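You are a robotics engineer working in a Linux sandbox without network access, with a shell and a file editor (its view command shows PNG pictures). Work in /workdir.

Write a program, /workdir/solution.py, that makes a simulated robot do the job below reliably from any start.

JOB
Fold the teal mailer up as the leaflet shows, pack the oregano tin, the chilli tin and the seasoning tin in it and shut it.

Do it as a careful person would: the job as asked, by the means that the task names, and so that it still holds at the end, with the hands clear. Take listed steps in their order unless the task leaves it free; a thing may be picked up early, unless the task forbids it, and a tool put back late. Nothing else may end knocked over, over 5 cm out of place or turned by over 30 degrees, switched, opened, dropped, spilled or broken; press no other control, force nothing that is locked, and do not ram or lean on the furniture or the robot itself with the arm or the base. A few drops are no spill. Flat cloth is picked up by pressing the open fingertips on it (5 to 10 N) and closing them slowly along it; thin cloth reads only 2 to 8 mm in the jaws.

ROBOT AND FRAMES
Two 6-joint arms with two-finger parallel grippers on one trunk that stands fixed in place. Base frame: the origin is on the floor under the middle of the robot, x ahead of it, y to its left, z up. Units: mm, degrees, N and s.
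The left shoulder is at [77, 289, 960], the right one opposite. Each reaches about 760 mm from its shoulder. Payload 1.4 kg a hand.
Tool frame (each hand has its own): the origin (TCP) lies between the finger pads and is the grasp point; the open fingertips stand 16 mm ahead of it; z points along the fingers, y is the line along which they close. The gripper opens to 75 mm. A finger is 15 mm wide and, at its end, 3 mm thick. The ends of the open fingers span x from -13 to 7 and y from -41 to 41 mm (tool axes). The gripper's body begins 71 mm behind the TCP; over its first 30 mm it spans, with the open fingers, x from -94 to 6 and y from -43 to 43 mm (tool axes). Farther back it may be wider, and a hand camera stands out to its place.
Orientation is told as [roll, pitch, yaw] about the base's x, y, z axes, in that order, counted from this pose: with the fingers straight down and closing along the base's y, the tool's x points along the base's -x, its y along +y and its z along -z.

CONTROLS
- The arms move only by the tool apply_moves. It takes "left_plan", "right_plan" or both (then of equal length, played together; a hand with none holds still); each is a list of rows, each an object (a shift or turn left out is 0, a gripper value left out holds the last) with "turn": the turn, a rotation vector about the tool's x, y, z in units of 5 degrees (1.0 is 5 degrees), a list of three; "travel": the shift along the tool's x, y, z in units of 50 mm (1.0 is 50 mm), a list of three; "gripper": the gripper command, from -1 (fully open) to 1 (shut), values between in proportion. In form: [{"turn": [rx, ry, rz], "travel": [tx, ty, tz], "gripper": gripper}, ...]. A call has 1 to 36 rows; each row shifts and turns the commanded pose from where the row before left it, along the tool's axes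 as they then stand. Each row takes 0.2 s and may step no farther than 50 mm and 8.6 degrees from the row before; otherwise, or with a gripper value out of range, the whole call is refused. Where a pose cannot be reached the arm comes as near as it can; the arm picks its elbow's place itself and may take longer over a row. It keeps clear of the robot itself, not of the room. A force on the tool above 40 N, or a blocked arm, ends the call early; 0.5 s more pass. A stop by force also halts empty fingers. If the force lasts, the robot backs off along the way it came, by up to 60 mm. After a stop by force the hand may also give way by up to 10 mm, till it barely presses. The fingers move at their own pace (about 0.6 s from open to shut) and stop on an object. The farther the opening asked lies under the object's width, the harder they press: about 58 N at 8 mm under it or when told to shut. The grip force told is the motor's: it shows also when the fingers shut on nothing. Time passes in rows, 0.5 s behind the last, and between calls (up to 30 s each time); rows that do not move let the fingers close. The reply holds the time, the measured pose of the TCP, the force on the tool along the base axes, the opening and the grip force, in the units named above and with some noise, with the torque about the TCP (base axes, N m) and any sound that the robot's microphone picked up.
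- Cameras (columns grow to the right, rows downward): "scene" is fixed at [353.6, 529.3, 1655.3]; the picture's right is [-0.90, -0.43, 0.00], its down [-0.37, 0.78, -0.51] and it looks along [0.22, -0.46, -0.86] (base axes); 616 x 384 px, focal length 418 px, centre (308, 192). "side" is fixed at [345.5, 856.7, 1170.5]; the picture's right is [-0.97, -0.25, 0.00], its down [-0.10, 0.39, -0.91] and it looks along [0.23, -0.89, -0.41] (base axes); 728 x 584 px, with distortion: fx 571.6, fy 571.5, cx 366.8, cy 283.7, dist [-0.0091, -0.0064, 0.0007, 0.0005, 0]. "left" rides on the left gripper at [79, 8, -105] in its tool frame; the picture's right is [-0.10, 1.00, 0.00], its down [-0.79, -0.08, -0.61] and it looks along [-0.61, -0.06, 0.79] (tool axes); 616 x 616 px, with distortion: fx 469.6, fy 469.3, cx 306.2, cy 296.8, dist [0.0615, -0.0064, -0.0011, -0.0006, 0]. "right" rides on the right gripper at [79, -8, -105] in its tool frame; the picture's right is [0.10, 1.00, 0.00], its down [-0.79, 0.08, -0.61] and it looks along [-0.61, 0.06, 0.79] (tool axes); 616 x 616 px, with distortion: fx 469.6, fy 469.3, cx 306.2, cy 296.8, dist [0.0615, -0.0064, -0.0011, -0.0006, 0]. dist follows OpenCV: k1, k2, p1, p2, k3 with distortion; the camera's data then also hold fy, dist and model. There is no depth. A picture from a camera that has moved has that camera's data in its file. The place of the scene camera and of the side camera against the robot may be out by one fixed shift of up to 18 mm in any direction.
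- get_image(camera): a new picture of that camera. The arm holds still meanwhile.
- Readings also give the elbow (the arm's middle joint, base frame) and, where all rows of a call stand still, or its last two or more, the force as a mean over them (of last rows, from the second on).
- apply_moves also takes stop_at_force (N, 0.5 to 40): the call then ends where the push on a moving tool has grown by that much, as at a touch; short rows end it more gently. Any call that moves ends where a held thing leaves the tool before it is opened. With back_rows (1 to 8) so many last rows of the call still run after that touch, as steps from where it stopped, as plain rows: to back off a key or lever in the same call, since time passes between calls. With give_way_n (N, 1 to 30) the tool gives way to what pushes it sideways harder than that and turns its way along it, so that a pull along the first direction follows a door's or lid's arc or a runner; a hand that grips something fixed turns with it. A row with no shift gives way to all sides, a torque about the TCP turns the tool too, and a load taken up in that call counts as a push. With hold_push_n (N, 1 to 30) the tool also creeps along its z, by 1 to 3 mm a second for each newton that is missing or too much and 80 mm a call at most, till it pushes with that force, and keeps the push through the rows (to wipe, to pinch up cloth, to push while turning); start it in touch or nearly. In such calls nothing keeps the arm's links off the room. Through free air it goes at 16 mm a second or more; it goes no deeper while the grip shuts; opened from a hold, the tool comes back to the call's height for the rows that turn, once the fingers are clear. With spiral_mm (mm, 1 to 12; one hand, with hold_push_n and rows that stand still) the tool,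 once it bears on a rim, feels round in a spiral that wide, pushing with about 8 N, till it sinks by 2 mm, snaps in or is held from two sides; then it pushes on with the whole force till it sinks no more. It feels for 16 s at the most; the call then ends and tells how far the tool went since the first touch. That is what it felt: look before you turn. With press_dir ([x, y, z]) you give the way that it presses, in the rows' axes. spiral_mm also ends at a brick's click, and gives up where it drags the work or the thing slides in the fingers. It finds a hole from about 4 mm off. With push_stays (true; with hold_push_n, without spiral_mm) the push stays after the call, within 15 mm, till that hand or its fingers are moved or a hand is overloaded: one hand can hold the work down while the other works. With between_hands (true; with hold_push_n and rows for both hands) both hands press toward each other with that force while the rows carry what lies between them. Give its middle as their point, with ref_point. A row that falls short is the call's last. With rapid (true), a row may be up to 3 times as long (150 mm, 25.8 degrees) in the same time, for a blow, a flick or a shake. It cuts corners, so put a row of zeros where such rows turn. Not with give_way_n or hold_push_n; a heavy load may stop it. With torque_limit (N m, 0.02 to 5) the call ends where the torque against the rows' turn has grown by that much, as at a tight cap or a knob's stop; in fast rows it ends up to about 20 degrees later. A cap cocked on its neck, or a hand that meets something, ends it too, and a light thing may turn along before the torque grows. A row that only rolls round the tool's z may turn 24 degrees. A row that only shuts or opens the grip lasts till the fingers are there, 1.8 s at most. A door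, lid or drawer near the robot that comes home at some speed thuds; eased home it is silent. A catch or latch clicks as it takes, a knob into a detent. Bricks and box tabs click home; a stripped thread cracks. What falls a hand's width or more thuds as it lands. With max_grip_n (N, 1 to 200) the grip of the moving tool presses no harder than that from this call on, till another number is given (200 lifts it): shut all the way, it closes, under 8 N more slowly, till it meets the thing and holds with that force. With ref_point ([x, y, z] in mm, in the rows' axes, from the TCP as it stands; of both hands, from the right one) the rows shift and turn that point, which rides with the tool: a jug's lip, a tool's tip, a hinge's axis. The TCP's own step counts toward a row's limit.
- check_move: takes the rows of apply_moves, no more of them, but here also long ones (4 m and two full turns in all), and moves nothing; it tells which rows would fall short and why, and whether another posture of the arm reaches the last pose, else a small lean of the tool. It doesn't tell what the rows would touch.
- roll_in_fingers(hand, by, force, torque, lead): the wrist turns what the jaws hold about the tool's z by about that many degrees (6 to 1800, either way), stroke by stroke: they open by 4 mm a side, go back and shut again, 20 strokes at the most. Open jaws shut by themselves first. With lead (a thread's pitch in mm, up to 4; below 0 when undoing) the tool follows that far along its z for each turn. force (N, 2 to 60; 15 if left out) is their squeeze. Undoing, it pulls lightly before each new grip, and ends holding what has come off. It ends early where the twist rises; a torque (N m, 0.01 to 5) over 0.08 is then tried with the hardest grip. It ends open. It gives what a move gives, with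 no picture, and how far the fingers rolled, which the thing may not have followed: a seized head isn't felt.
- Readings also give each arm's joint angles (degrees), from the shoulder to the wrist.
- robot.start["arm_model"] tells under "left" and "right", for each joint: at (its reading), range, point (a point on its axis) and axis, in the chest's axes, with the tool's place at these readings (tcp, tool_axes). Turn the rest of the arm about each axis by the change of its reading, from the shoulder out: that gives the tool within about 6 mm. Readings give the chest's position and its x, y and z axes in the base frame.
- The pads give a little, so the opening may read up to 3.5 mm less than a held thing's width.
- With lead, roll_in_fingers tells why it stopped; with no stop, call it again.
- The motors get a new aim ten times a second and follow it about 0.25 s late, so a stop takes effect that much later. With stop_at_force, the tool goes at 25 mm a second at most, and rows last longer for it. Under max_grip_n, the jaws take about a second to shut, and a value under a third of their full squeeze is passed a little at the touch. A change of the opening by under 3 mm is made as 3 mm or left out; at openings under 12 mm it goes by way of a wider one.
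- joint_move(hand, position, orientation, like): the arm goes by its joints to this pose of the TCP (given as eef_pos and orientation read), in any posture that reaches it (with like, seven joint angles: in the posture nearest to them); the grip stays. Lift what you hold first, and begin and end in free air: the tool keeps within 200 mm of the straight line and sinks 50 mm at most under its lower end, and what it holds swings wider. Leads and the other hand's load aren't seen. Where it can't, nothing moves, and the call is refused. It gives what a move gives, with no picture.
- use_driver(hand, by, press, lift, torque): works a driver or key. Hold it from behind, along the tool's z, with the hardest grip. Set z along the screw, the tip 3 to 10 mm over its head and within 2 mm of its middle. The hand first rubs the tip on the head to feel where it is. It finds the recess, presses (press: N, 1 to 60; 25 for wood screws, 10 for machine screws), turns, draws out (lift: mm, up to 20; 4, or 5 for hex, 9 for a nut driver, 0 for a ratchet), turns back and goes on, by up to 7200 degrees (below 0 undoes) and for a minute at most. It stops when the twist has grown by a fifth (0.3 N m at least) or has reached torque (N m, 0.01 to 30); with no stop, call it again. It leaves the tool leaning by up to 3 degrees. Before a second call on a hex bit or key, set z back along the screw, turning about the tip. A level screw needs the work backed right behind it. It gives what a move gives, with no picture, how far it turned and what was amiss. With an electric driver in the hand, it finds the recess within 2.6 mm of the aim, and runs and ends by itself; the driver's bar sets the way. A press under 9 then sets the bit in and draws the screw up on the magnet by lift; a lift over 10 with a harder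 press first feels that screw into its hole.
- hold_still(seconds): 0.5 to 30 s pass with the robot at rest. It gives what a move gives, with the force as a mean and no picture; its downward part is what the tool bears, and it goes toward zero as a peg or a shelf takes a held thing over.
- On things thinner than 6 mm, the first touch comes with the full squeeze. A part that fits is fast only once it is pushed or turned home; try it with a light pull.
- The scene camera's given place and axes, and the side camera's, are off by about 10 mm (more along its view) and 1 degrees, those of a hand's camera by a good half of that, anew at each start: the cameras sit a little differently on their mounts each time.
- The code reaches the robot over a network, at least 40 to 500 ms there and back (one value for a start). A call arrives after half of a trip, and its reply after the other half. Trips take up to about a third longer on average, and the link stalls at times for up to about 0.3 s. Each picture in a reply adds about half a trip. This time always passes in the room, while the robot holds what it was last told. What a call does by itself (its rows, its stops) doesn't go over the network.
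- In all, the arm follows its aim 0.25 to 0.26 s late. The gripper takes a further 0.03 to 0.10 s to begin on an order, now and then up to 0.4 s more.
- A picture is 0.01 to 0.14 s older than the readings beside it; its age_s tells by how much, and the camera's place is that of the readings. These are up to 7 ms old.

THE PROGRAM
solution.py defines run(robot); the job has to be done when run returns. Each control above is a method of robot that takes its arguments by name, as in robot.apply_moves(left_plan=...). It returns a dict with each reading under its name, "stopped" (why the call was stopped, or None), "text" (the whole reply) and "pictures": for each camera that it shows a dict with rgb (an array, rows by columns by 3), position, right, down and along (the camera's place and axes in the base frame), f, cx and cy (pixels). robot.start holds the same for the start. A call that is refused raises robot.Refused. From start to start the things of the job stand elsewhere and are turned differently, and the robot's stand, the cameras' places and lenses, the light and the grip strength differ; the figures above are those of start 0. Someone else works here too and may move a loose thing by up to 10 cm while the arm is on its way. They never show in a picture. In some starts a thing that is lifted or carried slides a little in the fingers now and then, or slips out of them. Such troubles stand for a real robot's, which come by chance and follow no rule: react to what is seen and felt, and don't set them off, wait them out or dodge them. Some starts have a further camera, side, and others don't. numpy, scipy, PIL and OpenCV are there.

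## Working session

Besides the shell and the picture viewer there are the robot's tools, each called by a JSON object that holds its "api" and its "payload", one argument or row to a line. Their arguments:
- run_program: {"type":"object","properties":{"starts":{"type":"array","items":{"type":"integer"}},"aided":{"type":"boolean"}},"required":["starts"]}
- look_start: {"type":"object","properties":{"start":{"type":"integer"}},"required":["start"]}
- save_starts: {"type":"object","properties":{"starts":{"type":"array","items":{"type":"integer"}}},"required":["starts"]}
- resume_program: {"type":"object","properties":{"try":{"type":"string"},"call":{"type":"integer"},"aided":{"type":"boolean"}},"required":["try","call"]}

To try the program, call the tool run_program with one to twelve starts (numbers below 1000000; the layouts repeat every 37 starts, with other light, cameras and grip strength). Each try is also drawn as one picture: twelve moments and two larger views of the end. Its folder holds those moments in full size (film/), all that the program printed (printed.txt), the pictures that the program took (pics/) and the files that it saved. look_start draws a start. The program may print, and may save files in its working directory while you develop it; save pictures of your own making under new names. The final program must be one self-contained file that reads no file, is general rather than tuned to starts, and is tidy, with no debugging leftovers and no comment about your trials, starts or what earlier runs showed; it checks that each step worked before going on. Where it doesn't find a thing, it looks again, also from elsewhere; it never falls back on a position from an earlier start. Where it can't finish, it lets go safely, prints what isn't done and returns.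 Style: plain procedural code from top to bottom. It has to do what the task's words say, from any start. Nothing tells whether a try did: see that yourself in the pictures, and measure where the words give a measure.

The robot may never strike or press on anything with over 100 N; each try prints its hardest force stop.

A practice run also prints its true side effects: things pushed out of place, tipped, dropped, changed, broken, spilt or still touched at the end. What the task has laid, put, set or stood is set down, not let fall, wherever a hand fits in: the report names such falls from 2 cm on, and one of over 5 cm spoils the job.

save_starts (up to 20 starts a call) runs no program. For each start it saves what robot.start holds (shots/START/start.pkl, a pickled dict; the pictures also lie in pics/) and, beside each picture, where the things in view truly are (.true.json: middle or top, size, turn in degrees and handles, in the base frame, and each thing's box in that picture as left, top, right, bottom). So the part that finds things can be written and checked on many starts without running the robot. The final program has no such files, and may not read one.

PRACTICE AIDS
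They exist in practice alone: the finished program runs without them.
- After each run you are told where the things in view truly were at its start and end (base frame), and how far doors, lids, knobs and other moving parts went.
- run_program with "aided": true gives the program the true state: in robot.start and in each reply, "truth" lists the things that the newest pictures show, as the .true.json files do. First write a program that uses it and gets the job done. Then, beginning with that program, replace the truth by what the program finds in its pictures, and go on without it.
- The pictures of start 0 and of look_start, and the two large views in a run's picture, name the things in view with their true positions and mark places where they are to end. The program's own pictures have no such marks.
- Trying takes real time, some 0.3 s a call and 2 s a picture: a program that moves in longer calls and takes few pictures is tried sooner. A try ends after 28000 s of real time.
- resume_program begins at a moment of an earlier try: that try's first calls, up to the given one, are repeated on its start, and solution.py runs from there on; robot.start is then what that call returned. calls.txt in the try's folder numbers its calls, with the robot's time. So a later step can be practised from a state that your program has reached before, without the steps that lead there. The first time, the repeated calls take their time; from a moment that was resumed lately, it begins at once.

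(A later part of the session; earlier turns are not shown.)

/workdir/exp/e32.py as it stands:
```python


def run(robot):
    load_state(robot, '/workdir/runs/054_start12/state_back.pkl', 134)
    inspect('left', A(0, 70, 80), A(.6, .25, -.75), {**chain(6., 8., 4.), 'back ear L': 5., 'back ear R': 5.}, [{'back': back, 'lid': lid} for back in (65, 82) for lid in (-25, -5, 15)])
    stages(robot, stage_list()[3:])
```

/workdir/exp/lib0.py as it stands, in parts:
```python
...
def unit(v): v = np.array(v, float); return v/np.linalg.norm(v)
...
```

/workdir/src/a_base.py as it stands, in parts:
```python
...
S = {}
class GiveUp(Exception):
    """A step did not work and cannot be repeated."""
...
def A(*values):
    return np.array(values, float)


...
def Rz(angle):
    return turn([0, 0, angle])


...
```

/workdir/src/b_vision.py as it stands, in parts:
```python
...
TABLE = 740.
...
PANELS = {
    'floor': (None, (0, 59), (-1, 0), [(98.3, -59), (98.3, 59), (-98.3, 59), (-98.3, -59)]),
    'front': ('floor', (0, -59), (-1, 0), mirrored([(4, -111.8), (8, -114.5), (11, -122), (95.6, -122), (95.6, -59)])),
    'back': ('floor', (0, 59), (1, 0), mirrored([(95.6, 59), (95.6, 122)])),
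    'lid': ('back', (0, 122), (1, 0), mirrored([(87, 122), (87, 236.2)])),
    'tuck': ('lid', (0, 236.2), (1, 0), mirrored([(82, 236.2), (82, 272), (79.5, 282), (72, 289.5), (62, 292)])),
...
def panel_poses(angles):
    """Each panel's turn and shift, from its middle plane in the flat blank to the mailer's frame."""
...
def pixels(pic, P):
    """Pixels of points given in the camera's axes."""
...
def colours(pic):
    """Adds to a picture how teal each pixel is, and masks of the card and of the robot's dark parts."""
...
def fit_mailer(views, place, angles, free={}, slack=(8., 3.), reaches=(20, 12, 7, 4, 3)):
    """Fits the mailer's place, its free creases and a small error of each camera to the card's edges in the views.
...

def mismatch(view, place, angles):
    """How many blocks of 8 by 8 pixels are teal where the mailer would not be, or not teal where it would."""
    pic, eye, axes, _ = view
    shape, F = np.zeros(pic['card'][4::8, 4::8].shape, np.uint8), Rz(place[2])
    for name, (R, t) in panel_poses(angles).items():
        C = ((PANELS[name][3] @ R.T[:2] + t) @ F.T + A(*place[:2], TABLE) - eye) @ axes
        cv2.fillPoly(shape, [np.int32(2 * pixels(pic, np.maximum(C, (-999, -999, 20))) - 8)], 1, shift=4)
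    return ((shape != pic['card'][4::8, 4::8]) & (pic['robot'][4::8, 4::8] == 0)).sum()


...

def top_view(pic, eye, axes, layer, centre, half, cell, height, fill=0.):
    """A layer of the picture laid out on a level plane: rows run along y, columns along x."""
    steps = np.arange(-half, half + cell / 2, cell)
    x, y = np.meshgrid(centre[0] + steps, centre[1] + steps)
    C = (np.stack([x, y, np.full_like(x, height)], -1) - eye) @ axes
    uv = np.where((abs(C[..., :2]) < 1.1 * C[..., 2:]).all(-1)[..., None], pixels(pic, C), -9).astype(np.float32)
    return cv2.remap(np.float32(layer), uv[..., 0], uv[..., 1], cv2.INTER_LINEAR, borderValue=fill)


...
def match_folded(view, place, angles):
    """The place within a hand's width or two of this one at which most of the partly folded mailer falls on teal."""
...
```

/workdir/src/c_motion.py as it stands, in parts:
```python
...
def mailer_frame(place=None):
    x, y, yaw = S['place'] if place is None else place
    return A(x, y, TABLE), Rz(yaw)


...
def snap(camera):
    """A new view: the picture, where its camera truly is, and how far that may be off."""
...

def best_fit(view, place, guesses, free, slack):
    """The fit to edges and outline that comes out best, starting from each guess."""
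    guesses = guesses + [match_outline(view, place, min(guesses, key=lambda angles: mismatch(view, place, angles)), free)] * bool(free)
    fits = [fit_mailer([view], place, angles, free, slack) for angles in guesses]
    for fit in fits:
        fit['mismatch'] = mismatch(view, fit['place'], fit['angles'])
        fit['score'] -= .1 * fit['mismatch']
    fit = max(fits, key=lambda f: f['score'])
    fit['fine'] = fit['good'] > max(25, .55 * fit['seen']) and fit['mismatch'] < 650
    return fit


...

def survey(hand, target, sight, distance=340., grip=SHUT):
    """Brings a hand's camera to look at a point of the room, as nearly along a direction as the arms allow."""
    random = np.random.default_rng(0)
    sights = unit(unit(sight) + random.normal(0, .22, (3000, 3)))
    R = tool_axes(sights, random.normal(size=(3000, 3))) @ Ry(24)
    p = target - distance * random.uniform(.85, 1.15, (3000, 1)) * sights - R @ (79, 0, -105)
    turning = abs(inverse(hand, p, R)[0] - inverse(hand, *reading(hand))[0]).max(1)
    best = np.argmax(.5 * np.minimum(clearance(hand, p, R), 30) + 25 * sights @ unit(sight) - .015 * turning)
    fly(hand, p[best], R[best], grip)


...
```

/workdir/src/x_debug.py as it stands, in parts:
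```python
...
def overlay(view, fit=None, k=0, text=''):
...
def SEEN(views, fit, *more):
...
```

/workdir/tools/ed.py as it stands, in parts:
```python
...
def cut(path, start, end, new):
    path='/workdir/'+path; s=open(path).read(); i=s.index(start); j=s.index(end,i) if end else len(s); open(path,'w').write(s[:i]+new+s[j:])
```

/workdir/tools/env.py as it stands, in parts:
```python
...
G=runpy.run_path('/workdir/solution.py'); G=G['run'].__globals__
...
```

```bash
cd /workdir && cat src/h_lid.py src/x_debug.py; cat tools/l.sh tools/mk.sh
```

```text
# ---------------------------------------------------------------- the lid

def wing_step(hand, depth, front, width, force=(0, 0, 0)):
    """Open fingers astride a wing's crease: the front fingertip so far in from the crease and so far in front of the lid."""
    s, tilt = -SIDE[hand], panel_poses(S['angles'])['lid'][0]
    axes = tool_axes(tilt @ A(-s * sin(66), -cos(66), 0), s * X)
    return step_to(on('lid', {}, (87 - depth) * s, 180, CARD / 2 + front), axes, opening(width), 2, tilt @ (A(-s, 0, 1) * force),
                   fingertip(axes, width - 2, tilt[:, 2]) - 5 * X)


def fold_wing(hand, end):
    """Squeezes a bent wing far in and holds it there, so that it springs back to about square."""
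    name, rest = 'wing ' + hand[0].upper(), S['angles']['wing ' + hand[0].upper()]

    def plans():
        path = [wing_step(hand, -36 * cos(angle) - 2, 36 * sin(angle), 60, (.5 + (angle - rest) / 22) * A(sin(angle), 0, cos(angle))) for angle in np.linspace(rest, 95, 4)]
        path += [wing_step(hand, depth, 36, width, (force, 0, 0)) for depth, width, force in ((10, 60, 2.7), (19, 58, 3), (27, 54, 3.3), (34, 46, 3.5), (40, 41, 4), (46, 40, 4.5))]
        way_out = [wing_step(hand, depth, width - 10, width) for depth, width in ((30, 44), (24, 60), (16, 72), (-5, 72), (-60, 72))]
        return [wing_step(hand, -100, 30, 60), wing_step(hand, -36 * cos(rest) - 22, 36 * sin(rest), 60)], path, way_out

    way_in, path, way_out = plans()
    make_way(hand, [way_in + path + way_out])
    press_down(12)
    hover(hand, way_in[0]['point'], way_in[0]['axes'], way_in[0]['grip'], way_in[0]['at'])
    braced(hand, way_in)
    swing(hand, path, 10)
    for angle in (end - 10, end, end):
        tip = tip_now(hand, path[-1]['at'], 4 * SIDE[hand] * X)[0]
        depth = np.clip(87 + SIDE[hand] * (tip - given(tip))[0], 15, 50)
        front = min(depth * sin(angle) / -cos(angle) - 1.45 / cos(angle), 53.5 * sin(angle) + 1.3)
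        braced(hand, [{**wing_step(hand, depth, front, front + 1, (4, 0, 0)), 'rows': 3}])
        LOG('   depth %.1f front %.1f' % (depth, front))
    S['reply'] = S['robot'].hold_still(seconds=6)
    show('side')
    braced(hand, way_out)
    S['angles'][name] = 88


def flap_path(hand, name, stages, slant, grip, out=0., load=0.):
    """The way of the fingers that hold a wing or the tuck flap; a stage is the lid's slope and the flap's angle."""
    s, path = -SIDE[hand], []
    for slope, angle in stages:
        angles = {**lid_at(slope), name: angle}
        axes = panel_poses({**S['angles'], **angles})[name][0] @ tool_axes(A(-s * sin(slant), -cos(slant), 0), s * X)
        point = on(name, angles, *((38 * s, 258) if name == 'tuck' else (108 * s, 184)), CARD / 2) - out * axes[:, 2]
        path.append(step_to(point, axes, grip, 2, -load * min(angle / 30, 1) * inward('lid', angles)))
    return path


def crease_flap(hand, name):
    """Takes a wing or the tuck flap between the fingers and bends it, and leaves the lid about upright."""
    start = S['angles']['back'] + S['angles']['lid'] - 90, S['angles'].get(name, 0)
    bent, drawn, rest = ((-36, 100), (9, 54), (-3, 52)) if name == 'tuck' else ((min(start[0], -12), 100), (-10, 54), (-10, 54))

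    def plans(slant):
        way = lambda stages, grip, **more: flap_path(hand, name, stages, slant, grip, **more)
        return (way([start], opening(50), out=55) + way([start], opening(50)),
                way([start, start, *np.linspace(start, bent, 10)], SHUT, load=2 * (name == 'tuck')),
                way([*np.linspace(bent, drawn, 5), drawn, rest], SHUT) + way([rest, rest], opening(40)) + way([rest], None, out=55))

    slants = (28, 44) if name == 'tuck' else (45, 60)
    way_in, path, way_out = plans(slants[make_way(hand, [sum(plans(slant), []) for slant in slants])])
    press_down(12)
    hover(hand, way_in[0]['point'], way_in[0]['axes'], way_in[0]['grip'])
    braced(hand, way_in + path)
    S['reply'] = S['robot'].hold_still(seconds=3)
    show('side')
    braced(hand, way_out)
    S['angles'].update({**lid_at(rest[0]), name: rest[1]})


def lid_at(slope):
    """The lid's crease when the lid is so far forward of upright."""
    return {'lid': slope + 90 - S['angles']['back']}


def look_lid(hand, free, guesses=({},)):
    """Looks at the box and its lid from above and the hand's own side."""
    guesses = [{**guess, 'lid': S['angles']['lid'] + more} for guess in guesses for more in (-10, 10, 0)]
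    inspect(hand, A(0, 30, 90), A(.5 * SIDE[hand], .45, -.75), {'back': 2., 'lid': 8., **free}, guesses)


def square_wing(hand):
    """Bends the wing at the hand's own end until it stands square to the lid."""
    name, end = 'wing ' + hand[0].upper(), 150
    look_lid(hand, {name: 4.})
    for _ in range(6):
        if S['angles'][name] < 35:
            crease_flap(hand, name)
        else:
            fold_wing(hand, end)
            end += 3
        look_lid(hand, {name: 8.}, [{name: angle} for angle in (0, 50, 70, 90)])
        if S['angles'][name] > 84:
            return
    raise GiveUp('the %s wing does not stay in' % hand)


def bend_tuck():
    for _ in range(3):
        crease_flap('left', 'tuck')
        look_lid('left', {'tuck': 8., 'wing L': 3.}, [{'tuck': angle} for angle in (0, 30, 55)])
        if S['angles']['tuck'] > 42:
            return
    raise GiveUp('the tuck flap does not bend')


def astride(rake):
    """The left hand's axes with its fingers astride the lid's front edge."""
    return Rx(rake) @ tool_axes(lean(X, 20), -X)


def closing_path(stages):
    """The way of the open fingers that bring the lid down, one on the tuck flap and, from 36 degrees on, one on the lid."""
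    path = []
    for slope, tuck in stages:
        axes = astride(max(slope + tuck / 2 - 90, -slope / 2))
        width = 72 * cos(tuck / 2) + 4 * sin(tuck / 2) + np.interp(slope, (25, 42), (7, 0))
        force = A(0, np.interp(tuck, (70, 95, 110), (0, 2, 1.5)), -np.interp(slope, (0, 20, 45), (.5, 2, 2.5)))
        path.append(step_to(on('tuck', {**lid_at(slope), 'tuck': tuck}, 15, 272, -.5), axes, opening(width), 3, force, fingertip(axes, width - 2, -Y) + 5 * X))
    return path


def pressing_path(slope, rake, width, spot):
    """The way of the rear finger, at a spot of the lid, while the front finger swings clear and the lid is pressed home."""
    stages = [(slope, angle, width, 3) for angle in np.linspace(rake, 8, 5)[1:]] + [(slope, 8, wide, 3) for wide in np.linspace(width, 68, 4)[1:]]
    stages += [(angle, 8, 68, force) for angle, force in zip(np.linspace(slope, 92, 6)[1:], (4, 6, 8, 10, 13))]
    return [step_to(on('lid', lid_at(angle), *spot), astride(rake), opening(width), 2, -force * Z, fingertip(astride(rake), width - 2, Y) + 5 * X)
            for angle, rake, width, force in stages]


def lid_slope():
    return S['angles']['back'] + S['angles']['lid'] - 90


def watch_lid(slope, tuck):
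    """Reads the lid's slope and the tuck flap's angle, which are expected near these, with the right hand's camera."""
    free = {'lid': 5., 'tuck': 6.}
    guesses = [{}] + [{**lid_at(slope + more), 'tuck': tuck + bent} for more in (-6, 6, 0) for bent in (-10, 0)]
    if not look('right', free, guesses, (6., 2.)):
        inspect('right', A(0, -10, 80), A(-.6, .45, -.65), free, guesses, (6., 2.))
    return lid_slope(), S['angles']['tuck']


def tuck_in():
    """Brings the lid down between open fingers until the tuck flap has entered the box; gives the last waypoint, or None."""
    slope, tuck = lid_slope(), S['angles']['tuck']
    stages = [(angle, tuck + np.interp(angle - slope, (5, 15, 25, 36), (1, 4, 8, 15))) for angle in np.linspace(slope, max(slope, 36), 6)]
    path = closing_path(stages)
    hover('left', path[0]['point'] + 25 * Z, path[0]['axes'], path[0]['grip'], path[0]['at'])
    swing('left', path, 6)
    S['angles'].update(**lid_at(stages[-1][0]), tuck=stages[-1][1])
    inspect('right', A(0, -10, 80), A(-.6, .45, -.65), {'lid': 8., 'tuck': 8.}, [lid_at(angle) for angle in (20, 28, stages[-1][0])], (8., 3.))
    save_state('m')
    aim = A(lid_slope(), S['angles']['tuck'])
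    for goal in [A(50, 115)] * 3 + [A(67, 115)] * 2:
        lack = goal - (lid_slope(), S['angles']['tuck'])
        if lid_slope() < 25 or goal[0] > 60 and lack[1] > 9:
            break
        if lack[0] > 2.5 or lack[1] > 3:
            path = closing_path(np.linspace(aim, aim + lack.clip(0), int(lack.max() / 8) + 2)[1:])
            aim = aim + lack.clip(0)
            sweep({'left': path})
            watch_lid(*np.maximum(goal, goal - lack)); show('side')
    _, y, z = on('tuck', {}, 0, 292)
    LOG('tuck tip %.1f %.1f' % (y, z))
    return path[-1], y > -58 and z < 60


def shut_lid():
    """Brings the lid down with its wings and tuck flap inside the walls, and presses it home."""
    start = closing_path([(lid_slope(), S['angles']['tuck'])])[0]
    make_way('left', [[{**start, 'point': start['point'] + 25 * Z}] + closing_path([(20, 65), (36, 75), (50, 115), (67, 115)]) + pressing_path(67, 35, 40, (15, 200))])
    drop_wall()
    park('right')
    look_lid('left', {'tuck': 5., 'wing L': 3., 'wing R': 3.})
    for attempt in range(5):
        if lid_slope() < 66:
            w, entered = tuck_in()
            width = 37.5 * (1 - w['grip'])
            turned, shift = panel_poses(S['angles'])['lid']
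            spot = (tip_now('left', fingertip(w['axes'], width - 2, Y) + 5 * X, w['force'])[0] - shift) @ turned
            path = pressing_path(lid_slope(), turn_of(w['axes'] @ astride(0).T)[0], width, (*spot[:2], -.5)) if entered else [{**w, 'grip': OPEN}]
            save_state('n')
        else:
            path = pressing_path(lid_slope(), 8, 68, (15, 200, -.5))[6:]
            hover('left', path[0]['point'] + 25 * Z, path[0]['axes'], path[0]['grip'], path[0]['at'])
        sweep({'left': path[:7]}); show('side')
        if len(path) > 7:
            sweep({'left': path[7:]})
        S['reply'] = S['robot'].hold_still(seconds=12); show('side')
        sweep({'left': [{**path[-1], 'force': np.zeros(3), 'point': path[-1]['point'] + height * Z, 'rows': 5} for height in (6, 80)]})
        park('left')
        inspect('right', A(0, -10, 70), A(-.6, .45, -.65), {'lid': 8., 'tuck': 8.},
                [{**lid_at(slope), 'tuck': tuck} for slope, tuck in ((15, 60), (30, 62), (45, 65), (72, 100), (82, 94), (90, 90))], (8., 3.))
        park('right')
        if lid_slope() > 87:
            return
    raise GiveUp('the lid does not shut')


import pickle, os, json
np.set_printoptions(precision=1, suppress=True, linewidth=220)
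_LOG = open('log.txt', 'w')
DBG = {'n': 0, 'T': {}, 'pic': 0}
def LOG(*a): print(*a, file=_LOG, flush=True)
SHORT = {'front wall': 'front', 'back wall': 'back', 'lid': 'lid', 'tuck flap': 'tuck'}
for _w, _c in (('right', 'R'), ('left', 'L')):
    SHORT.update({_w + ' front ear': 'fe' + _c, _w + ' back ear': 'be' + _c, _w + ' outer wall': 'out' + _c, _w + ' wall top': 'top' + _c,
                  _w + ' inner wall': 'in' + _c, _w + ' lid wing': 'w' + _c, _w + ' wing': 'w' + _c})
def truth_line():
    T = DBG['T']; m = T.get('')
    if m is None: return ''
    return 'M%s y%.0f t%.0f ' % (np.int32(m['centre']), m['yaw'], m['tilt']) + ' '.join('%s%s%.0f' % (n, '=' if t['n'] == DBG['n'] else '~', t['now']) for n, t in sorted(T.items()) if 'now' in t and abs(t['now']) > 1.5)
class Spy:
    def __init__(self, robot):
        self.r = robot; self.start = robot.start; self.Refused = robot.Refused; self.note(robot.start)
    def note(self, r):
        for t in r.get('truth', []):
            n = t['name'].replace('teal mailer', '').strip(); DBG['T'][SHORT.get(n, n)] = dict(t, n=DBG['n'])
    def __getattr__(self, name):
        def call(**k):
            r = getattr(self.r, name)(**k)
            DBG['n'] += 1; self.note(r)
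            if name == 'apply_moves':
                for h in HANDS:
                    p, R = S['aim'][h]
                    for row in k.get(h + '_plan', []): p, R = p + R @ A(*row['travel']) * 50, R @ turn(A(*row['turn']) * 5)
                    DBG.setdefault('rec', []).append((DBG['n'], h, h + '_plan' in k, p, R, {a: b for a, b in r.items() if a.startswith(h)}, r['stopped']))
                pickle.dump(DBG['rec'], open('rec.pkl', 'wb'))
            if name == 'apply_moves' and 'place' in S and not DBG.get('quiet'):
                F = mailer_frame()[1]; out = []; old = S['reply']; S['reply'] = r
                for h in HANDS:
                    if h + '_plan' in k: out.append('%s%s F%s w%.0f' % (h[0].upper(), tip_now(h, DBG.get('at', TIP))[0], (F.T @ A(*r[h + '_force'])).round(0), r[h + '_width']))
                S['reply'] = old
                bad = ' '.join(l for l in r['text'].split('\n') if 'reach' in l or 'stopped' in l or 'sound' in l or 'heard' in l or 'click' in l)
                LOG('#%d t%.0f' % (DBG['n'], r['time']), *out, '|', truth_line(), bad[:200])
            return r
        return call
def overlay(view, fit=None, k=0, text=''):
    pic, eye, axes, _ = view
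    im = np.ascontiguousarray(pic['rgb'][:, :, ::-1]).copy()
    place, angles = (fit['place'], fit['angles']) if fit else (S['place'], S['angles'])
    if fit: eye, axes = fit['cameras'][k]
    o, F = mailer_frame(place)
    e = visible_edges(pic, F.T @ (eye - o), F.T @ axes, angles); off, found, hidden = find_edges(pic, e, 3)
    for uv, of, f, hd in zip(e['uv'], off, found, hidden):
        cv2.circle(im, tuple(np.int32(uv * 16)), 22, (0, 255, 0) if f and abs(of) < 1.5 else (255, 128, 0) if hd else (0, 0, 255), -1, cv2.LINE_AA, 4)
    cv2.putText(im, text, (4, im.shape[0] - 8), 0, .55, (0, 0, 0), 3); cv2.putText(im, text, (4, im.shape[0] - 8), 0, .55, (255, 255, 255), 1)
    return im
def save_state(tag):
    pickle.dump({k: v for k, v in S.items() if k not in ('robot', 'reply')}, open('state_%s.pkl' % tag, 'wb')); LOG('STATE', tag, 'call', DBG['n'])
def load_state(robot, path, n=0):
    DBG['n'] = n; begin(Spy(robot)); S.update(pickle.load(open(path, 'rb')))
    if 'pose' in vars(robot): robot.pose = dict(S['aim']); DBG['follow'] = 1
def show(*cams):
    for c in cams: S['robot'].get_image(camera=c)
    LOG('#%d pic' % DBG['n'], cams, truth_line())
def SEEN(views, fit, *more):
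    v = views[0]
    pickle.dump({'view': ({k: a for k, a in v[0].items() if k not in ('teal', 'light', 'card', 'robot', 'rgb')}, *v[1:]), 'jpg': cv2.imencode('.jpg', v[0]['rgb'][..., ::-1], [1, 97, cv2.IMWRITE_JPEG_SAMPLING_FACTOR, cv2.IMWRITE_JPEG_SAMPLING_FACTOR_444])[1], 'place': S['place'], 'more': more,
                 'truth': {n: t['now'] for n, t in DBG['T'].items() if 'now' in t}, 'by': [f.function for f in __import__('inspect').stack()[2:6]], 'fit': fit}, open('look_%03d.pkl' % DBG['n'], 'wb'))
    for k, v in enumerate(views):
        cv2.imwrite('fit_%03d_%d.jpg' % (DBG['n'], k), overlay(v, fit, k, '#%d %d/%d' % (DBG['n'], fit['good'], fit['seen'])))
    o, F = mailer_frame()
    LOG('#%d look %d/%d m%d' % (DBG['n'], fit['good'], fit['seen'], fit.get('mismatch', 0)), np.r_[(F.T @ A(*(fit['place'] - S['place'])[:2], 0))[:2], fit['place'][2] - S['place'][2]], 'sd', fit['place doubt'],
        ' '.join('%s=%.0f(%.1f)' % (n, fit['angles'][n], d) for n, d in fit['doubt'].items()), '|', truth_line())
def regauge():
    shift = np.mean([S['error'][h][18:20] for h in HANDS], 0)
    for h in HANDS: S['error'][h][18:20] -= shift
    S['place'][:2] -= shift
def refind(cams):
    views = [snap(c) for c in cams]
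    _, x, y, yaw = match_blank(views, S['place'][:2], 60, S['place'][2] + np.arange(-30, 31, 2), 4.)
    fit = fit_mailer(views, A(x, y, yaw), S['angles']); SEEN(views, fit); S['place'] = fit['place']
def truth_room(tray, leaflet, edge):
    n = int(2 * GRID[1] / CELL) + 1; free = np.ones((n, n), np.uint8)
    P = lambda xy: np.int32((xy - GRID[0] + GRID[1]) / CELL)
    cv2.fillPoly(free, [P(placed(A(*tray), np.array([[60, 125], [60, -125], [-60, -125], [-60, 125.]])))], 0)
    free[:, P(A(leaflet, 0))[0]:] = 0; free[P(A(0, 560))[1]:] = 0
    set_room(free == 0, CELLS[..., 0] > leaflet); S['edge'] = edge
def overview(hand='left'):
    c = placed(S['place'], A(0, 50)[None])[0]
    out = unit(np.r_[c - shoulder(hand)[:2], 0]); R = tool_axes(lean(out, 25), -out)
    fly(hand, np.r_[c, TABLE + 190], R, SHUT); refind([hand])
def truth_angles():
    names = {'fe': 'front ear ', 'be': 'back ear ', 'out': 'outer ', 'top': 'top ', 'in': 'inner ', 'w': 'wing '}
    for n, t in DBG['T'].items():
        if 'now' in t: S['angles'][n if n in PANELS else names[n[:-1]] + n[-1]] = t['now']
def DRAW(views):
    layers = []
    for own in views.values():
        for pic, eye, axes, _ in own:
            im = top_view(pic, eye, axes, pic['rgb'][..., ::-1], *GRID, CELL, TABLE); ok = top_view(pic, eye, axes, 1 - pic['robot'], *GRID, CELL, TABLE) > .99
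            im[~ok] = np.nan; layers.append(im)
    import warnings; warnings.simplefilter('ignore')
    im = np.nan_to_num(np.nanmedian(layers, 0)); im[S['room'][0] == 0] = im[S['room'][0] == 0] * .6 + A(0, 0, 100); im[S['room'][1] == 0] = im[S['room'][1] == 0] * .6 + A(100, 0, 0)
    im[:, abs(CELLS[0, :, 0] - S['edge']) < 2] = (0, 255, 0); cv2.imwrite('map.png', np.uint8(im[::-1]))
def stages(robot, todo):
    import time, traceback
    for name, step in todo:
        LOG('=====', name); t = time.time()
        try: step()
        except Exception as e:
            LOG('FAILED', name, repr(e)); print('FAILED', name, repr(e), '|', truth_line())
            if not isinstance(e, GiveUp): traceback.print_exc(file=_LOG); _LOG.flush()
            show('scene'); return
        print('%s ok #%d %.0fs' % (name, DBG['n'], time.time() - t)); save_state(name)
#!/bin/bash
# usage: l.sh RUN [from-stage] [to-stage] -- log without moves ; L=1 keeps the moves
d=$(ls -d /workdir/runs/$1* | head -1); a=${2:+/===== $2\$/}; b=${3:+/===== $3\$/}
sed -n "${a:-1},${b:-\$}p" $d/log.txt | if [ -n "$L" ]; then grep -v 'STATE'; else grep -v '^#[0-9]* t[0-9]\|   aim\| pic \|STATE\|   fly.* lack [0-2] '; fi | sed 's/ sd \[[^]]*\]//; s/  */ /g' | cut -c1-${W:-200}
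#!/bin/bash
cd /workdir; cat src/[a-w]_*.py src/x_debug.py exp/all.py $1 > solution.py; python3 -m py_compile solution.py
```

{"api": "resume_program", "payload": {
  "try": "054_start12",
  "call": 134,
  "aided": true
}}

```text
start 12: the program ran to its end; ended at 403 s after 14 calls; force stops 0; side effects: gift flap is still touched; picture: runs/055_start12/film.png
truly, at the start (base frame, mm): teal mailer middle [379.0, 58.0, 741.0], turned -66.0 degrees; oregano tin middle [316.0, -319.0, 753.0], turned -66.0 degrees; teal mailer inside top [383.0, 60.0, 743.0], turned -66.0 degrees; chilli tin middle [390.0, -296.0, 753.0], turned -83.0 degrees; seasoning tin middle [465.0, -273.0, 753.0], turned -69.0 degrees; teal mailer front wall middle [297.0, 21.0, 741.0], turned to 0.0 degrees (shut 90.0, open 0.0); teal mailer left front ear middle [248.0, 132.0, 741.0], turned to -0.0 degrees (shut 90.0, open 0.0); teal mailer left outer wall middle [326.0, 177.0, 741.0], turned to -0.0 degrees (shut 90.0, open 0.0); teal mailer right front ear middle [348.0, -89.0, 741.0], turned to -0.0 degrees (shut 90.0, open 0.0); teal mailer left wall top middle [312.0, 209.0, 741.0], turned to 0.0 degrees (shut 90.0, open 0.0); narrow packing tray middle [390.0, -296.0, 745.0], turned -73.0 degrees; teal mailer right outer wall middle [433.0, -60.0, 741.0], turned to -0.0 degrees (shut 90.0, open 0.0); teal mailer back wall middle [462.0, 96.0, 741.0], turned to -0.0 degrees (shut 90.0, open 0.0); teal mailer left inner wall middle [297.0, 240.0, 741.0], turned to 0.0 degrees (shut 90.0, open 0.0); teal mailer left back ear middle [411.0, 206.0, 741.0], turned to 0.0 degrees (shut 90.0, open 0.0); teal mailer right wall top middle [447.0, -92.0, 741.0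], turned to 0.0 degrees (shut 90.0, open 0.0)
truly, at the end (base frame, mm): teal mailer middle [419.0, 56.0, 773.0], turned -17.0 degrees; oregano tin middle [316.0, -319.0, 753.0], turned -66.0 degrees; teal mailer inside top [420.0, 60.0, 772.0], turned -17.0 degrees; chilli tin middle [390.0, -296.0, 753.0], turned -83.0 degrees; seasoning tin middle [465.0, -273.0, 753.0], turned -69.0 degrees; teal mailer tuck flap middle [485.0, 270.0, 855.0], turned to -1.4 degrees (shut 90.0, open 0.0); teal mailer lid middle [463.0, 197.0, 817.0], turned to -18.7 degrees (shut 90.0, open 0.0); teal mailer left lid wing middle [357.0, 230.0, 818.0], turned to 0.0 degrees (shut 90.0, open 0.0); teal mailer front wall middle [395.0, -21.0, 814.0], turned to 0.0 degrees (shut 90.0, open 0.0); teal mailer left front ear middle [280.0, 15.0, 813.0], turned to 0.0 degrees (shut 90.0, open 0.0); teal mailer right lid wing middle [568.0, 165.0, 818.0], turned to 0.0 degrees (shut 90.0, open 0.0); teal mailer back wall middle [441.0, 127.0, 769.0], turned to 72.4 degrees (shut 90.0, open 0.0); narrow packing tray middle [390.0, -296.0, 745.0], turned -73.0 degrees; teal mailer right front ear middle [512.0, -56.0, 813.0], turned to 0.0 degrees (shut 90.0, open 0.0); teal mailer left back ear middle [327.0, 166.0, 764.0], turned to -12.6 degrees (shut 90.0, open 0.0); teal mailer left outer wall middle [295.0, 94.0, 773.0], turned to 0.0 degrees (shut 90.0, open 0.0)
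truly, parts that move: teal mailer front wall turns from 90 (shut) to 0 (open) degrees: 0 at the start, 0 to 0 on the way, 0 at the end; teal mailer left front ear turns from 90 (shut) to 0 (open) degrees: -0 at the start, -0 to -0 on the way, 0 at the end; teal mailer left outer wall turns from 90 (shut) to 0 (open) degrees: -0 at the start, -0 to -0 on the way, 0 at the end; teal mailer right front ear turns from 90 (shut) to 0 (open) degrees: -0 at the start, -0 to -0 on the way, 0 at the end; teal mailer left wall top turns from 90 (shut) to 0 (open) degrees: 0 at the start, 0 to 0 on the way, -0 at the end; teal mailer right outer wall turns from 90 (shut) to 0 (open) degrees: -0 at the start, -0 to -0 on the way, 0 at the end; teal mailer back wall turns from 90 (shut) to 0 (open) degrees: -0 at the start, -0 to 148.7 on the way, 72.4 at the end; teal mailer left inner wall turns from 90 (shut) to 0 (open) degrees: 0 at the start, 0 to 0 on the way, 0 at the end
FAILED front GiveUp('the front wall does not come off the table') | M[419  56 773] y-17 t27 back=72 beL=-13 lid=-19
```

```bash
cd /workdir && L=1 W=260 tools/l.sh 055; ls runs/055_start12 runs/055_start12/pics; cat tools/fits.py
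```

```text
#135 t374 L[-97.2 50.8 250.7] F[-6. 3. -5.] w0 | M[416 44 741] y-17 t0 back=84 beL=-18 lid=-19 
#136 look 110/129 m97 [ 0.4 -0.6 -0. ] back=64(2.6) lid=15(3.7) tuck=-21(2.7) back ear L=-10(5.0) back ear R=-11(1.9) | M[416 44 741] y-17 t0 back=84 beL=-18 lid=-19
===== front
#137 t377 R[ -29.1 -165.9 30.9] F[-0. 1. 3.] w0 | M[416 44 741] y-17 t0 back~84 beL=-18 lid=-19 
#138 t379 L[-38.5 86.7 258.4] F[-2. -0. -1.] w0 | M[416 44 741] y-17 t0 back~84 beL~-18 lid=-19 
#139 t380 L[-35.9 86.8 207.4] F[ 1. -1. 3.] w0 | M[416 44 741] y-17 t0 back=84 beL=-18 lid=-19 
#140 t385 L[-36. 190.2 165.3] F[ 4. -0. 1.] w0 | M[417 48 751] y-17 t8 back=73 beL=-14 lid=-19 
#141 look 35/65 m153 [-0.9 -0. 0.4] floor=9(0.6) back=55(2.5) lid=15(2.8) | M[417 48 751] y-17 t8 back=73 beL=-14 lid=-19
#142 t389 L[-36.1 206.5 151.8] F[-3. -1. 2.] w0 | M[417 50 759] y-17 t14 back=72 beL=-13 lid=-19 
#143 look 36/78 m189 [0.8 1.5 0.6] floor=8(2.5) back=46(2.8) lid=15(2.7) | M[417 50 759] y-17 t14 back=72 beL=-13 lid=-19
#144 t394 L[-36. 220.3 134.5] F[6. 1. 1.] w0 | M[418 53 766] y-17 t21 back=72 beL=-13 lid=-19 
#145 look 23/53 m214 [-1.4 0.7 0.6] floor=22(0.5) back=55(2.1) lid=15(2.9) | M[418 53 766] y-17 t21 back=72 beL=-13 lid=-19
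#146 t400 L[-34.9 232.9 118. ] F[ 4. -1. 0.] w0 | M[419 56 773] y-17 t27 back=72 beL=-13 lid=-19 
#147 look 48/95 m135 [-2.6 4.3 1.1] floor=28(0.3) back=55(1.9) lid=15(2.9) | M[419 56 773] y-17 t27 back=72 beL=-13 lid=-19
FAILED front GiveUp('the front wall does not come off the table')
#148 pic ('scene',) M[419 56 773] y-17 t27 back=72 beL=-13 lid=-19
runs/055_start12:
calls.txt
film
film.png
fit_136_0.jpg
fit_141_0.jpg
fit_143_0.jpg
fit_145_0.jpg
fit_147_0.jpg
log.txt
look_136.pkl
look_141.pkl
look_143.pkl
look_145.pkl
look_147.pkl
pics
printed.txt
rec.pkl
solution.py

runs/055_start12/pics:
172_left.json
172_left.png
178_right.json
178_right.png
180_right.json
180_right.png
182_right.json
182_right.png
184_right.json
184_right.png
185_scene.json
185_scene.png
import sys,glob,cv2,numpy as np
d=glob.glob('/workdir/runs/%s*'%sys.argv[1])[0]; ims=[cv2.resize(cv2.imread('%s/fit_%03d_0.jpg'%(d,int(n))),(440,440),interpolation=cv2.INTER_AREA) for n in sys.argv[2:]]
cv2.imwrite('/workdir/view/a.png',np.hstack(ims))
```

```bash
cd /workdir && python3 tools/fits.py 055 136 141 147
```

```text
(no output)
```

View /workdir/view/a.png

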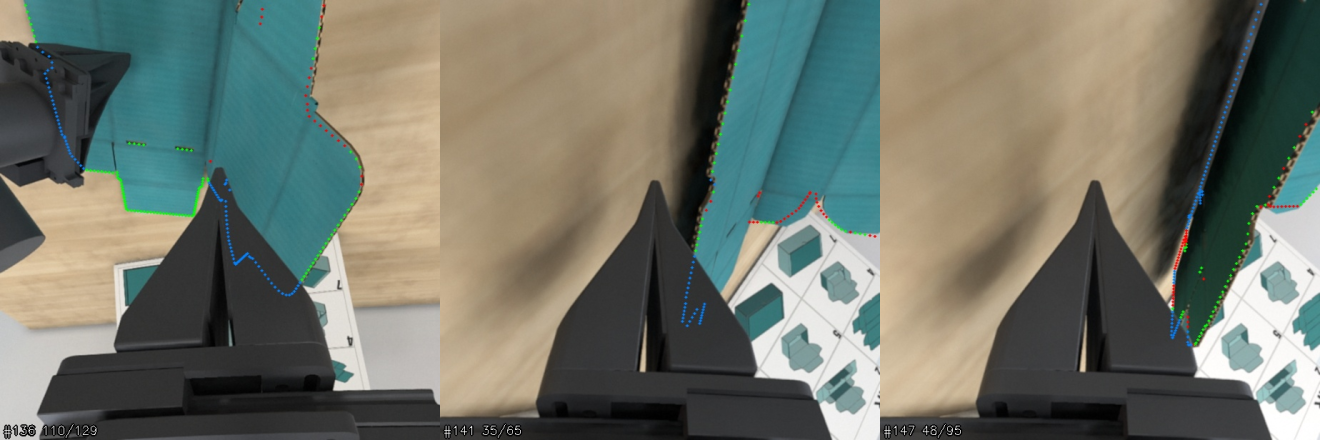

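```bash
cd /workdir && cat tools/env.py; cat > tools/relook.py <<'E'
"""usage: relook.py RUN n [name=value ...] -- replays a saved look offline with the present code"""
import sys, glob, pickle, os
exec(open('/workdir/tools/env.py').read())
def load(run, n):
    d = pickle.load(open(glob.glob('/workdir/runs/%s*' % run)[0] + '/look_%03d.pkl' % int(n), 'rb'))
    pic = dict(d['view'][0]); pic['rgb'] = cv2.imdecode(d['jpg'], 1)[..., ::-1].copy()
    d['view'] = (colours(pic), *d['view'][1:]); return d
if __name__ == '__main__':
    d = load(*sys.argv[1:3]); guesses, free, slack = d['more']
    over = {a.split('=')[0]: float(a.split('=')[1]) for a in sys.argv[3:]}
    guesses = [{**g, **over} for g in guesses]
    print(d['truth'])
    for g in guesses:
        fit = fit_mailer([d['view']], d['place'], g, free, slack)
        print({n: round(g.get(n, 0)) for n in free}, '->', {n: round(fit['angles'][n]) for n in free}, fit['good'], fit['seen'], mismatch(d['view'], fit['place'], fit['angles']))
    fit = best_fit(d['view'], d['place'], guesses, free, slack)
    print('best', {n: round(fit['angles'][n]) for n in free}, fit['good'], fit['seen'], fit['mismatch'])
    cv2.imwrite('/workdir/view/a.png', overlay(d['view'], fit))
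E
python3 tools/relook.py 055 136; python3 tools/relook.py 055 136 tuck=0
```

```text
import runpy,os,numpy as np
os.makedirs('/tmp/mock',exist_ok=True); os.chdir('/tmp/mock')
G=runpy.run_path('/workdir/solution.py'); G=G['run'].__globals__
globals().update(G)
```

```bash
cd /workdir && sed -i "s/^if __name__ == '__main__':/if sys.argv[0].endswith('relook.py'):/" tools/relook.py; python3 tools/relook.py 055 136; python3 tools/relook.py 055 136 tuck=0
```

```text
{'front': 0.0, 'back': 84.2, 'outL': 0.0, 'feL': 0.0, 'tuck': -1.4, 'wL': 0.0, 'beL': -17.5, 'topL': -0.0, 'lid': -18.7, 'feR': 0.0, 'outR': 0.0}
{'back': 65, 'lid': -25, 'tuck': -2, 'back ear L': -10, 'back ear R': -10} -> {'back': 60, 'lid': -27, 'tuck': -2, 'back ear L': -10, 'back ear R': -11} 85 160 731
{'back': 65, 'lid': -5, 'tuck': -2, 'back ear L': -10, 'back ear R': -10} -> {'back': 66, 'lid': -4, 'tuck': -2, 'back ear L': -10, 'back ear R': -11} 83 143 394
{'back': 65, 'lid': 15, 'tuck': -2, 'back ear L': -10, 'back ear R': -10} -> {'back': 64, 'lid': 14, 'tuck': -2, 'back ear L': -10, 'back ear R': -11} 85 125 144
{'back': 82, 'lid': -25, 'tuck': -2, 'back ear L': -10, 'back ear R': -10} -> {'back': 80, 'lid': -24, 'tuck': -2, 'back ear L': -10, 'back ear R': -10} 84 140 349
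{'back': 82, 'lid': -5, 'tuck': -2, 'back ear L': -10, 'back ear R': -10} -> {'back': 85, 'lid': -5, 'tuck': -2, 'back ear L': -10, 'back ear R': -10} 80 117 439
{'back': 82, 'lid': 15, 'tuck': -2, 'back ear L': -10, 'back ear R': -10} -> {'back': 83, 'lid': 15, 'tuck': -2, 'back ear L': -10, 'back ear R': -10} 80 80 824
best {'back': 64, 'lid': 15, 'tuck': -21, 'back ear L': -10, 'back ear R': -11} 110 129 96
{'front': 0.0, 'back': 84.2, 'outL': 0.0, 'feL': 0.0, 'tuck': -1.4, 'wL': 0.0, 'beL': -17.5, 'topL': -0.0, 'lid': -18.7, 'feR': 0.0, 'outR': 0.0}
{'back': 65, 'lid': -25, 'tuck': 0, 'back ear L': -10, 'back ear R': -10} -> {'back': 60, 'lid': -27, 'tuck': 0, 'back ear L': -10, 'back ear R': -11} 85 161 731
{'back': 65, 'lid': -5, 'tuck': 0, 'back ear L': -10, 'back ear R': -10} -> {'back': 66, 'lid': -4, 'tuck': 0, 'back ear L': -10, 'back ear R': -11} 85 145 400
{'back': 65, 'lid': 15, 'tuck': 0, 'back ear L': -10, 'back ear R': -10} -> {'back': 64, 'lid': 14, 'tuck': 0, 'back ear L': -10, 'back ear R': -11} 85 124 168
{'back': 82, 'lid': -25, 'tuck': 0, 'back ear L': -10, 'back ear R': -10} -> {'back': 80, 'lid': -25, 'tuck': 0, 'back ear L': -10, 'back ear R': -10} 83 140 367
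{'back': 82, 'lid': -5, 'tuck': 0, 'back ear L': -10, 'back ear R': -10} -> {'back': 85, 'lid': -5, 'tuck': 0, 'back ear L': -10, 'back ear R': -10} 80 116 445
{'back': 82, 'lid': 15, 'tuck': 0, 'back ear L': -10, 'back ear R': -10} -> {'back': 83, 'lid': 15, 'tuck': 0, 'back ear L': -10, 'back ear R': -10} 79 79 824
best {'back': 64, 'lid': 15, 'tuck': -22, 'back ear L': -10, 'back ear R': -11} 109 129 96
```

```bash
cd /workdir && cat > /tmp/t1.py <<'E'
exec(open('/workdir/tools/relook.py').read())
import time
d = load('055', 136); guesses, free, slack = d['more']
g = {**guesses[0], 'back': 84.2, 'lid': -18.7, 'tuck': -1.4, 'back ear L': -17, 'back ear R': -17}
t=time.time(); m=[mismatch(d['view'], d['place'], g) for _ in range(100)]; print(m[0], (time.time()-t)*10, 'ms')
t=time.time(); fit = fit_mailer([d['view']], d['place'], g, free, slack); print(time.time()-t)
print({n: round(fit['angles'][n]) for n in free}, fit['good'], fit['seen'], mismatch(d['view'], fit['place'], fit['angles']), fit['doubt'])
for b in range(56, 96, 4):
    print(b, [int(mismatch(d['view'], d['place'], {**g, 'back': b, 'lid': l})) for l in range(-32, 24, 4)])
cv2.imwrite('/workdir/view/a.png', overlay(d['view'], fit))
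E
python3 /tmp/t1.py
```

```text
106 1.5263843536376953 ms
0.0664973258972168
{'back': 85, 'lid': -21, 'tuck': -2, 'back ear L': -17, 'back ear R': -17} 119 130 97 {'back': np.float64(1.5004926137483843), 'lid': np.float64(2.4704254354614417), 'tuck': np.float64(1.3523376264933966), 'back ear L': np.float64(4.997815431296241), 'back ear R': np.float64(5.0)}
56 [766, 753, 759, 757, 763, 737, 711, 671, 619, 548, 461, 374, 260, 176]
60 [748, 727, 743, 729, 715, 694, 663, 595, 528, 416, 332, 228, 143, 161]
64 [723, 713, 699, 693, 657, 628, 565, 482, 385, 305, 180, 128, 169, 260]
68 [689, 677, 665, 629, 578, 509, 423, 343, 251, 137, 124, 192, 305, 424]
72 [650, 630, 581, 527, 453, 376, 290, 201, 101, 142, 249, 364, 490, 595]
76 [591, 531, 472, 411, 328, 229, 142, 102, 183, 301, 415, 530, 644, 735]
80 [492, 428, 363, 275, 186, 92, 124, 242, 352, 472, 581, 690, 777, 796]
84 [383, 304, 226, 134, 94, 188, 302, 413, 530, 638, 732, 815, 828, 847]
88 [241, 173, 80, 134, 234, 356, 470, 579, 680, 787, 839, 849, 872, 899]
92 [114, 95, 194, 297, 414, 524, 641, 750, 830, 865, 882, 911, 928, 979]
```

View /workdir/view/a.png

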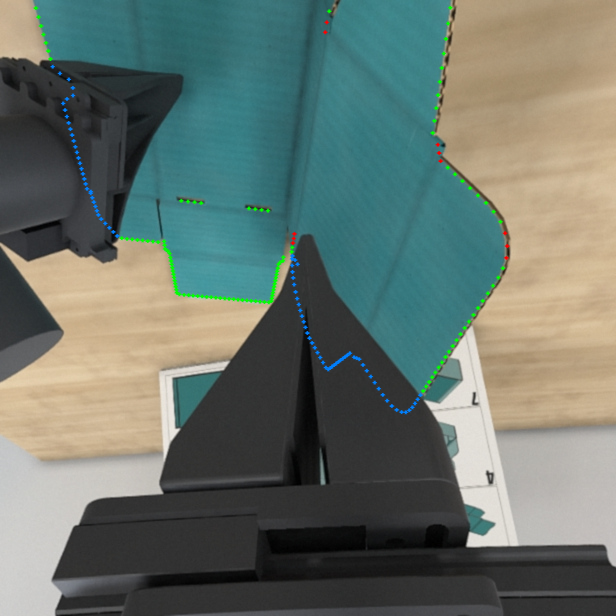

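```bash
cd /workdir && cat > /tmp/p.py <<'E'
exec(open('/workdir/tools/ed.py').read())
cut('src/b_vision.py', 'def mismatch(view', 'def top_view(', '''def mismatch(views, place, angles):
    """How many blocks of 8 by 8 pixels are teal where the mailer would not be, or not teal where it would."""
    F, count = Rz(place[2]), 0
    outlines = [PANELS[name][3] @ R.T[:2] + t for name, (R, t) in panel_poses(angles).items()]
    corners, ends = np.concatenate(outlines) @ F.T + A(*place[:2], TABLE), np.cumsum([len(outline) for outline in outlines])
    for pic, eye, axes, _ in views:
        shape = np.zeros(pic['card'][4::8, 4::8].shape, np.uint8)
        for uv in np.split(pixels(pic, np.maximum((corners - eye) @ axes, (-999, -999, 20))), ends[:-1]):
            cv2.fillPoly(shape, [np.int32(2 * uv - 8)], 1, shift=4)
        count += ((shape != pic['card'][4::8, 4::8]) & (pic['robot'][4::8, 4::8] == 0)).sum()
    return count


def strain(angles, guess, free):
    """How unlikely angles are beside a guess."""
    return sum(((angles.get(name, 0) - guess.get(name, 0)) / size) ** 2 for name, size in free.items())


def match_outline(views, place, guess, free):
    """Bends the free creases step by step till the mailer's outline best covers the teal."""
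    best = guess
    for step in (1, 1, 1, .5, .5):
        for name, size in free.items():
            best = min(({**best, name: best.get(name, 0) + way * step * size} for way in (0, -1, 1)),
                       key=lambda angles: mismatch(views, place, angles) + 6 * strain(angles, guess, free))
    return best


''')
cut('src/c_motion.py', 'def best_fit(', 'def survey(', '''def best_fit(views, place, guesses, free, slack):
    """The fit to edges and outline that comes out best, starting from each guess."""
    fits = []
    for guess in guesses:
        matched = match_outline(views, place, guess, free)
        for angles in [guess] + [matched] * (strain(matched, guess, free) > 0):
            fit = fit_mailer(views, place, angles, free, slack)
            fit['mismatch'] = mismatch(views, fit['place'], fit['angles'])
            fit['score'] -= .1 * fit['mismatch'] + strain(fit['angles'], guess, free)
            fit['fine'] = fit['good'] > max(25, .55 * fit['seen']) and fit['mismatch'] < 500 * len(views)
            fits.append(fit)
    return max(fits, key=lambda f: f['score'])


def believe(views, free, guesses, slack):
    """Corrects the mailer's place and the free creases by these views; tells whether they showed those most in doubt."""
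    guesses = [{**S['angles'], **guess} for guess in guesses]
    fit = best_fit(views, S['place'], guesses, free, slack)
    if not fit['fine'] and 'holder' not in S:
        fit = max(fit, best_fit(views, match_folded(views[-1], S['place'], guesses[-1]), guesses, free, (12., 5.)), key=lambda f: f['score'])
    SEEN(views, fit, guesses, free, slack)
    if not fit['fine']:
        return False
    if 'holder' in S:
        (holder, point, axes, force), (old, F), (new, G) = S['holder'], mailer_frame(), mailer_frame(fit['place'])
        S['holder'] = holder, G.T @ (old + F @ point - new), G.T @ F @ axes, force
    S['place'], S['angles'] = fit['place'], fit['angles']
    return all(fit['doubt'][name] < .75 * size for name, size in free.items() if size >= 8)


def look(hand, free={}, guesses=({},), slack=(4., 1.5)):
    """Looks at the mailer from where the hand is."""
    return believe([snap(hand)], free, guesses, slack)


def inspect(hand, target, sight, free={}, guesses=({},), slack=(4., 1.5), distance=350.):
    """Looks at a point of the mailer along a direction, for creases also from above, and from elsewhere if that does not tell."""
    views = []
    for attempt, aside in enumerate((0 * Z, -3 * Z - .5 * Y, .6 * Y, -Z + .5 * Y, -.5 * Y)):
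        origin, F = mailer_frame()
        survey(hand, origin + F @ target, F @ (unit(sight) + aside), distance + 15 * attempt)
        views = views[-1:] * bool(free) + [snap(hand)]
        if len(views) > bool(free) and believe(views, free, guesses, slack):
            return
    raise GiveUp('the mailer does not look as it should')


''')
cut('src/x_debug.py', "    v = views[0]\n    pickle.dump(", "                 'truth'", '''    pickle.dump({'views': [({k: a for k, a in v[0].items() if k not in ('teal', 'light', 'card', 'robot', 'rgb')}, *v[1:]) for v in views], 'jpgs': [cv2.imencode('.jpg', v[0]['rgb'][..., ::-1], [1, 97, cv2.IMWRITE_JPEG_SAMPLING_FACTOR, cv2.IMWRITE_JPEG_SAMPLING_FACTOR_444])[1] for v in views], 'place': S['place'], 'more': more,
''')
E
python3 /tmp/p.py
cat > tools/relook.py <<'E'
"""usage: relook.py RUN n [name=value ...] -- replays a saved look offline with the present code"""
import sys, glob, pickle, os
exec(open('/workdir/tools/env.py').read())
def load(run, n):
    d = pickle.load(open(glob.glob('/workdir/runs/%s*' % run)[0] + '/look_%03d.pkl' % int(n), 'rb'))
    if 'view' in d: d['views'], d['jpgs'] = [d['view']], [d['jpg']]
    d['views'] = [(colours({**v[0], 'rgb': cv2.imdecode(j, 1)[..., ::-1].copy()}), *v[1:]) for v, j in zip(d['views'], d['jpgs'])]; return d
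if sys.argv[0].endswith('relook.py'):
    d = load(*sys.argv[1:3]); guesses, free, slack = d['more']
    over = {a.split('=')[0]: float(a.split('=')[1]) for a in sys.argv[3:]}
    guesses = [{**g, **over} for g in guesses]
    print({k: round(v) for k, v in d['truth'].items() if abs(v) > 1}); print(list(free))
    for g in guesses:
        fit = best_fit(d['views'], d['place'], [g], free, slack)
        print([round(g.get(n, 0)) for n in free], '->', [round(fit['angles'][n]) for n in free], fit['good'], fit['seen'], fit['mismatch'], round(fit['score']))
    fit = best_fit(d['views'], d['place'], guesses, free, slack)
    cv2.imwrite('/workdir/view/a.png', np.hstack([overlay(v, fit, k) for k, v in enumerate(d['views'])]))
E
cat > tools/fits.py <<'E'
import sys,glob,cv2,numpy as np
d=glob.glob('/workdir/runs/%s*'%sys.argv[1])[0]; fs=[f for n in sys.argv[2:] for f in sorted(glob.glob('%s/fit_%03d_*.jpg'%(d,int(n))))]
ims=[cv2.resize(cv2.imread(f)[:500],(440,357),interpolation=cv2.INTER_AREA) for f in fs]
while len(ims)>3 and len(ims)%(2 if len(ims)==4 else 3): ims.append(0*ims[0])
k=2 if len(ims)==4 else 3
cv2.imwrite('/workdir/view/a.png',np.vstack([np.hstack(ims[i:i+k]) for i in range(0,len(ims),k)]))
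E
cat tools/ed.py; tools/mk.sh exp/e32.py; time python3 tools/relook.py 055 136; for n in 141 143 145; do python3 tools/relook.py 055 $n lid=-19 back=73 tuck=-1; done
```

```text
def sub(path, old, new):
    path='/workdir/'+path; s=open(path).read(); assert s.count(old)==1,(path,old,s.count(old)); open(path,'w').write(s.replace(old,new))
def cut(path, start, end, new):
    path='/workdir/'+path; s=open(path).read(); i=s.index(start); j=s.index(end,i) if end else len(s); open(path,'w').write(s[:i]+new+s[j:])
{'back': 84, 'tuck': -1, 'beL': -18, 'lid': -19}
['back', 'lid', 'tuck', 'back ear L', 'back ear R']
{'back': 73, 'tuck': -1, 'beL': -14, 'lid': -19}
['floor', 'back', 'lid']
{'back': 72, 'tuck': -1, 'beL': -13, 'lid': -19}
['floor', 'back', 'lid']
{'back': 72, 'tuck': -1, 'beL': -13, 'lid': -19}
['floor', 'back', 'lid']Traceback (most recent call last):
  File "/workdir/tools/relook.py", line 14, in <module>
    fit = best_fit(d['views'], d['place'], [g], free, slack)
  File "/workdir/solution.py", line 780, in best_fit
    for angles in [guess] + [matched] * (strain(matched, guess, free) > 0):
                            ~~~~~~~~~~^~~~~~~~~~~~~~~~~~~~~~~~~~~~~~~~~~~~
TypeError: can't multiply sequence by non-int of type 'numpy.bool'

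real	0m0.941s
user	0m0.996s
sys	0m0.125s
Traceback (most recent call last):
  File "/workdir/tools/relook.py", line 14, in <module>
    fit = best_fit(d['views'], d['place'], [g], free, slack)
  File "/workdir/solution.py", line 780, in best_fit
    for angles in [guess] + [matched] * (strain(matched, guess, free) > 0):
                            ~~~~~~~~~~^~~~~~~~~~~~~~~~~~~~~~~~~~~~~~~~~~~~
TypeError: can't multiply sequence by non-int of type 'numpy.bool'
Traceback (most recent call last):
  File "/workdir/tools/relook.py", line 14, in <module>
    fit = best_fit(d['views'], d['place'], [g], free, slack)
  File "/workdir/solution.py", line 780, in best_fit
    for angles in [guess] + [matched] * (strain(matched, guess, free) > 0):
                            ~~~~~~~~~~^~~~~~~~~~~~~~~~~~~~~~~~~~~~~~~~~~~~
TypeError: can't multiply sequence by non-int of type 'numpy.bool'
Traceback (most recent call last):
  File "/workdir/tools/relook.py", line 14, in <module>
    fit = best_fit(d['views'], d['place'], [g], free, slack)
  File "/workdir/solution.py", line 780, in best_fit
    for angles in [guess] + [matched] * (strain(matched, guess, free) > 0):
                            ~~~~~~~~~~^~~~~~~~~~~~~~~~~~~~~~~~~~~~~~~~~~~~
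TypeError: can't multiply sequence by non-int of type 'numpy.bool'
```

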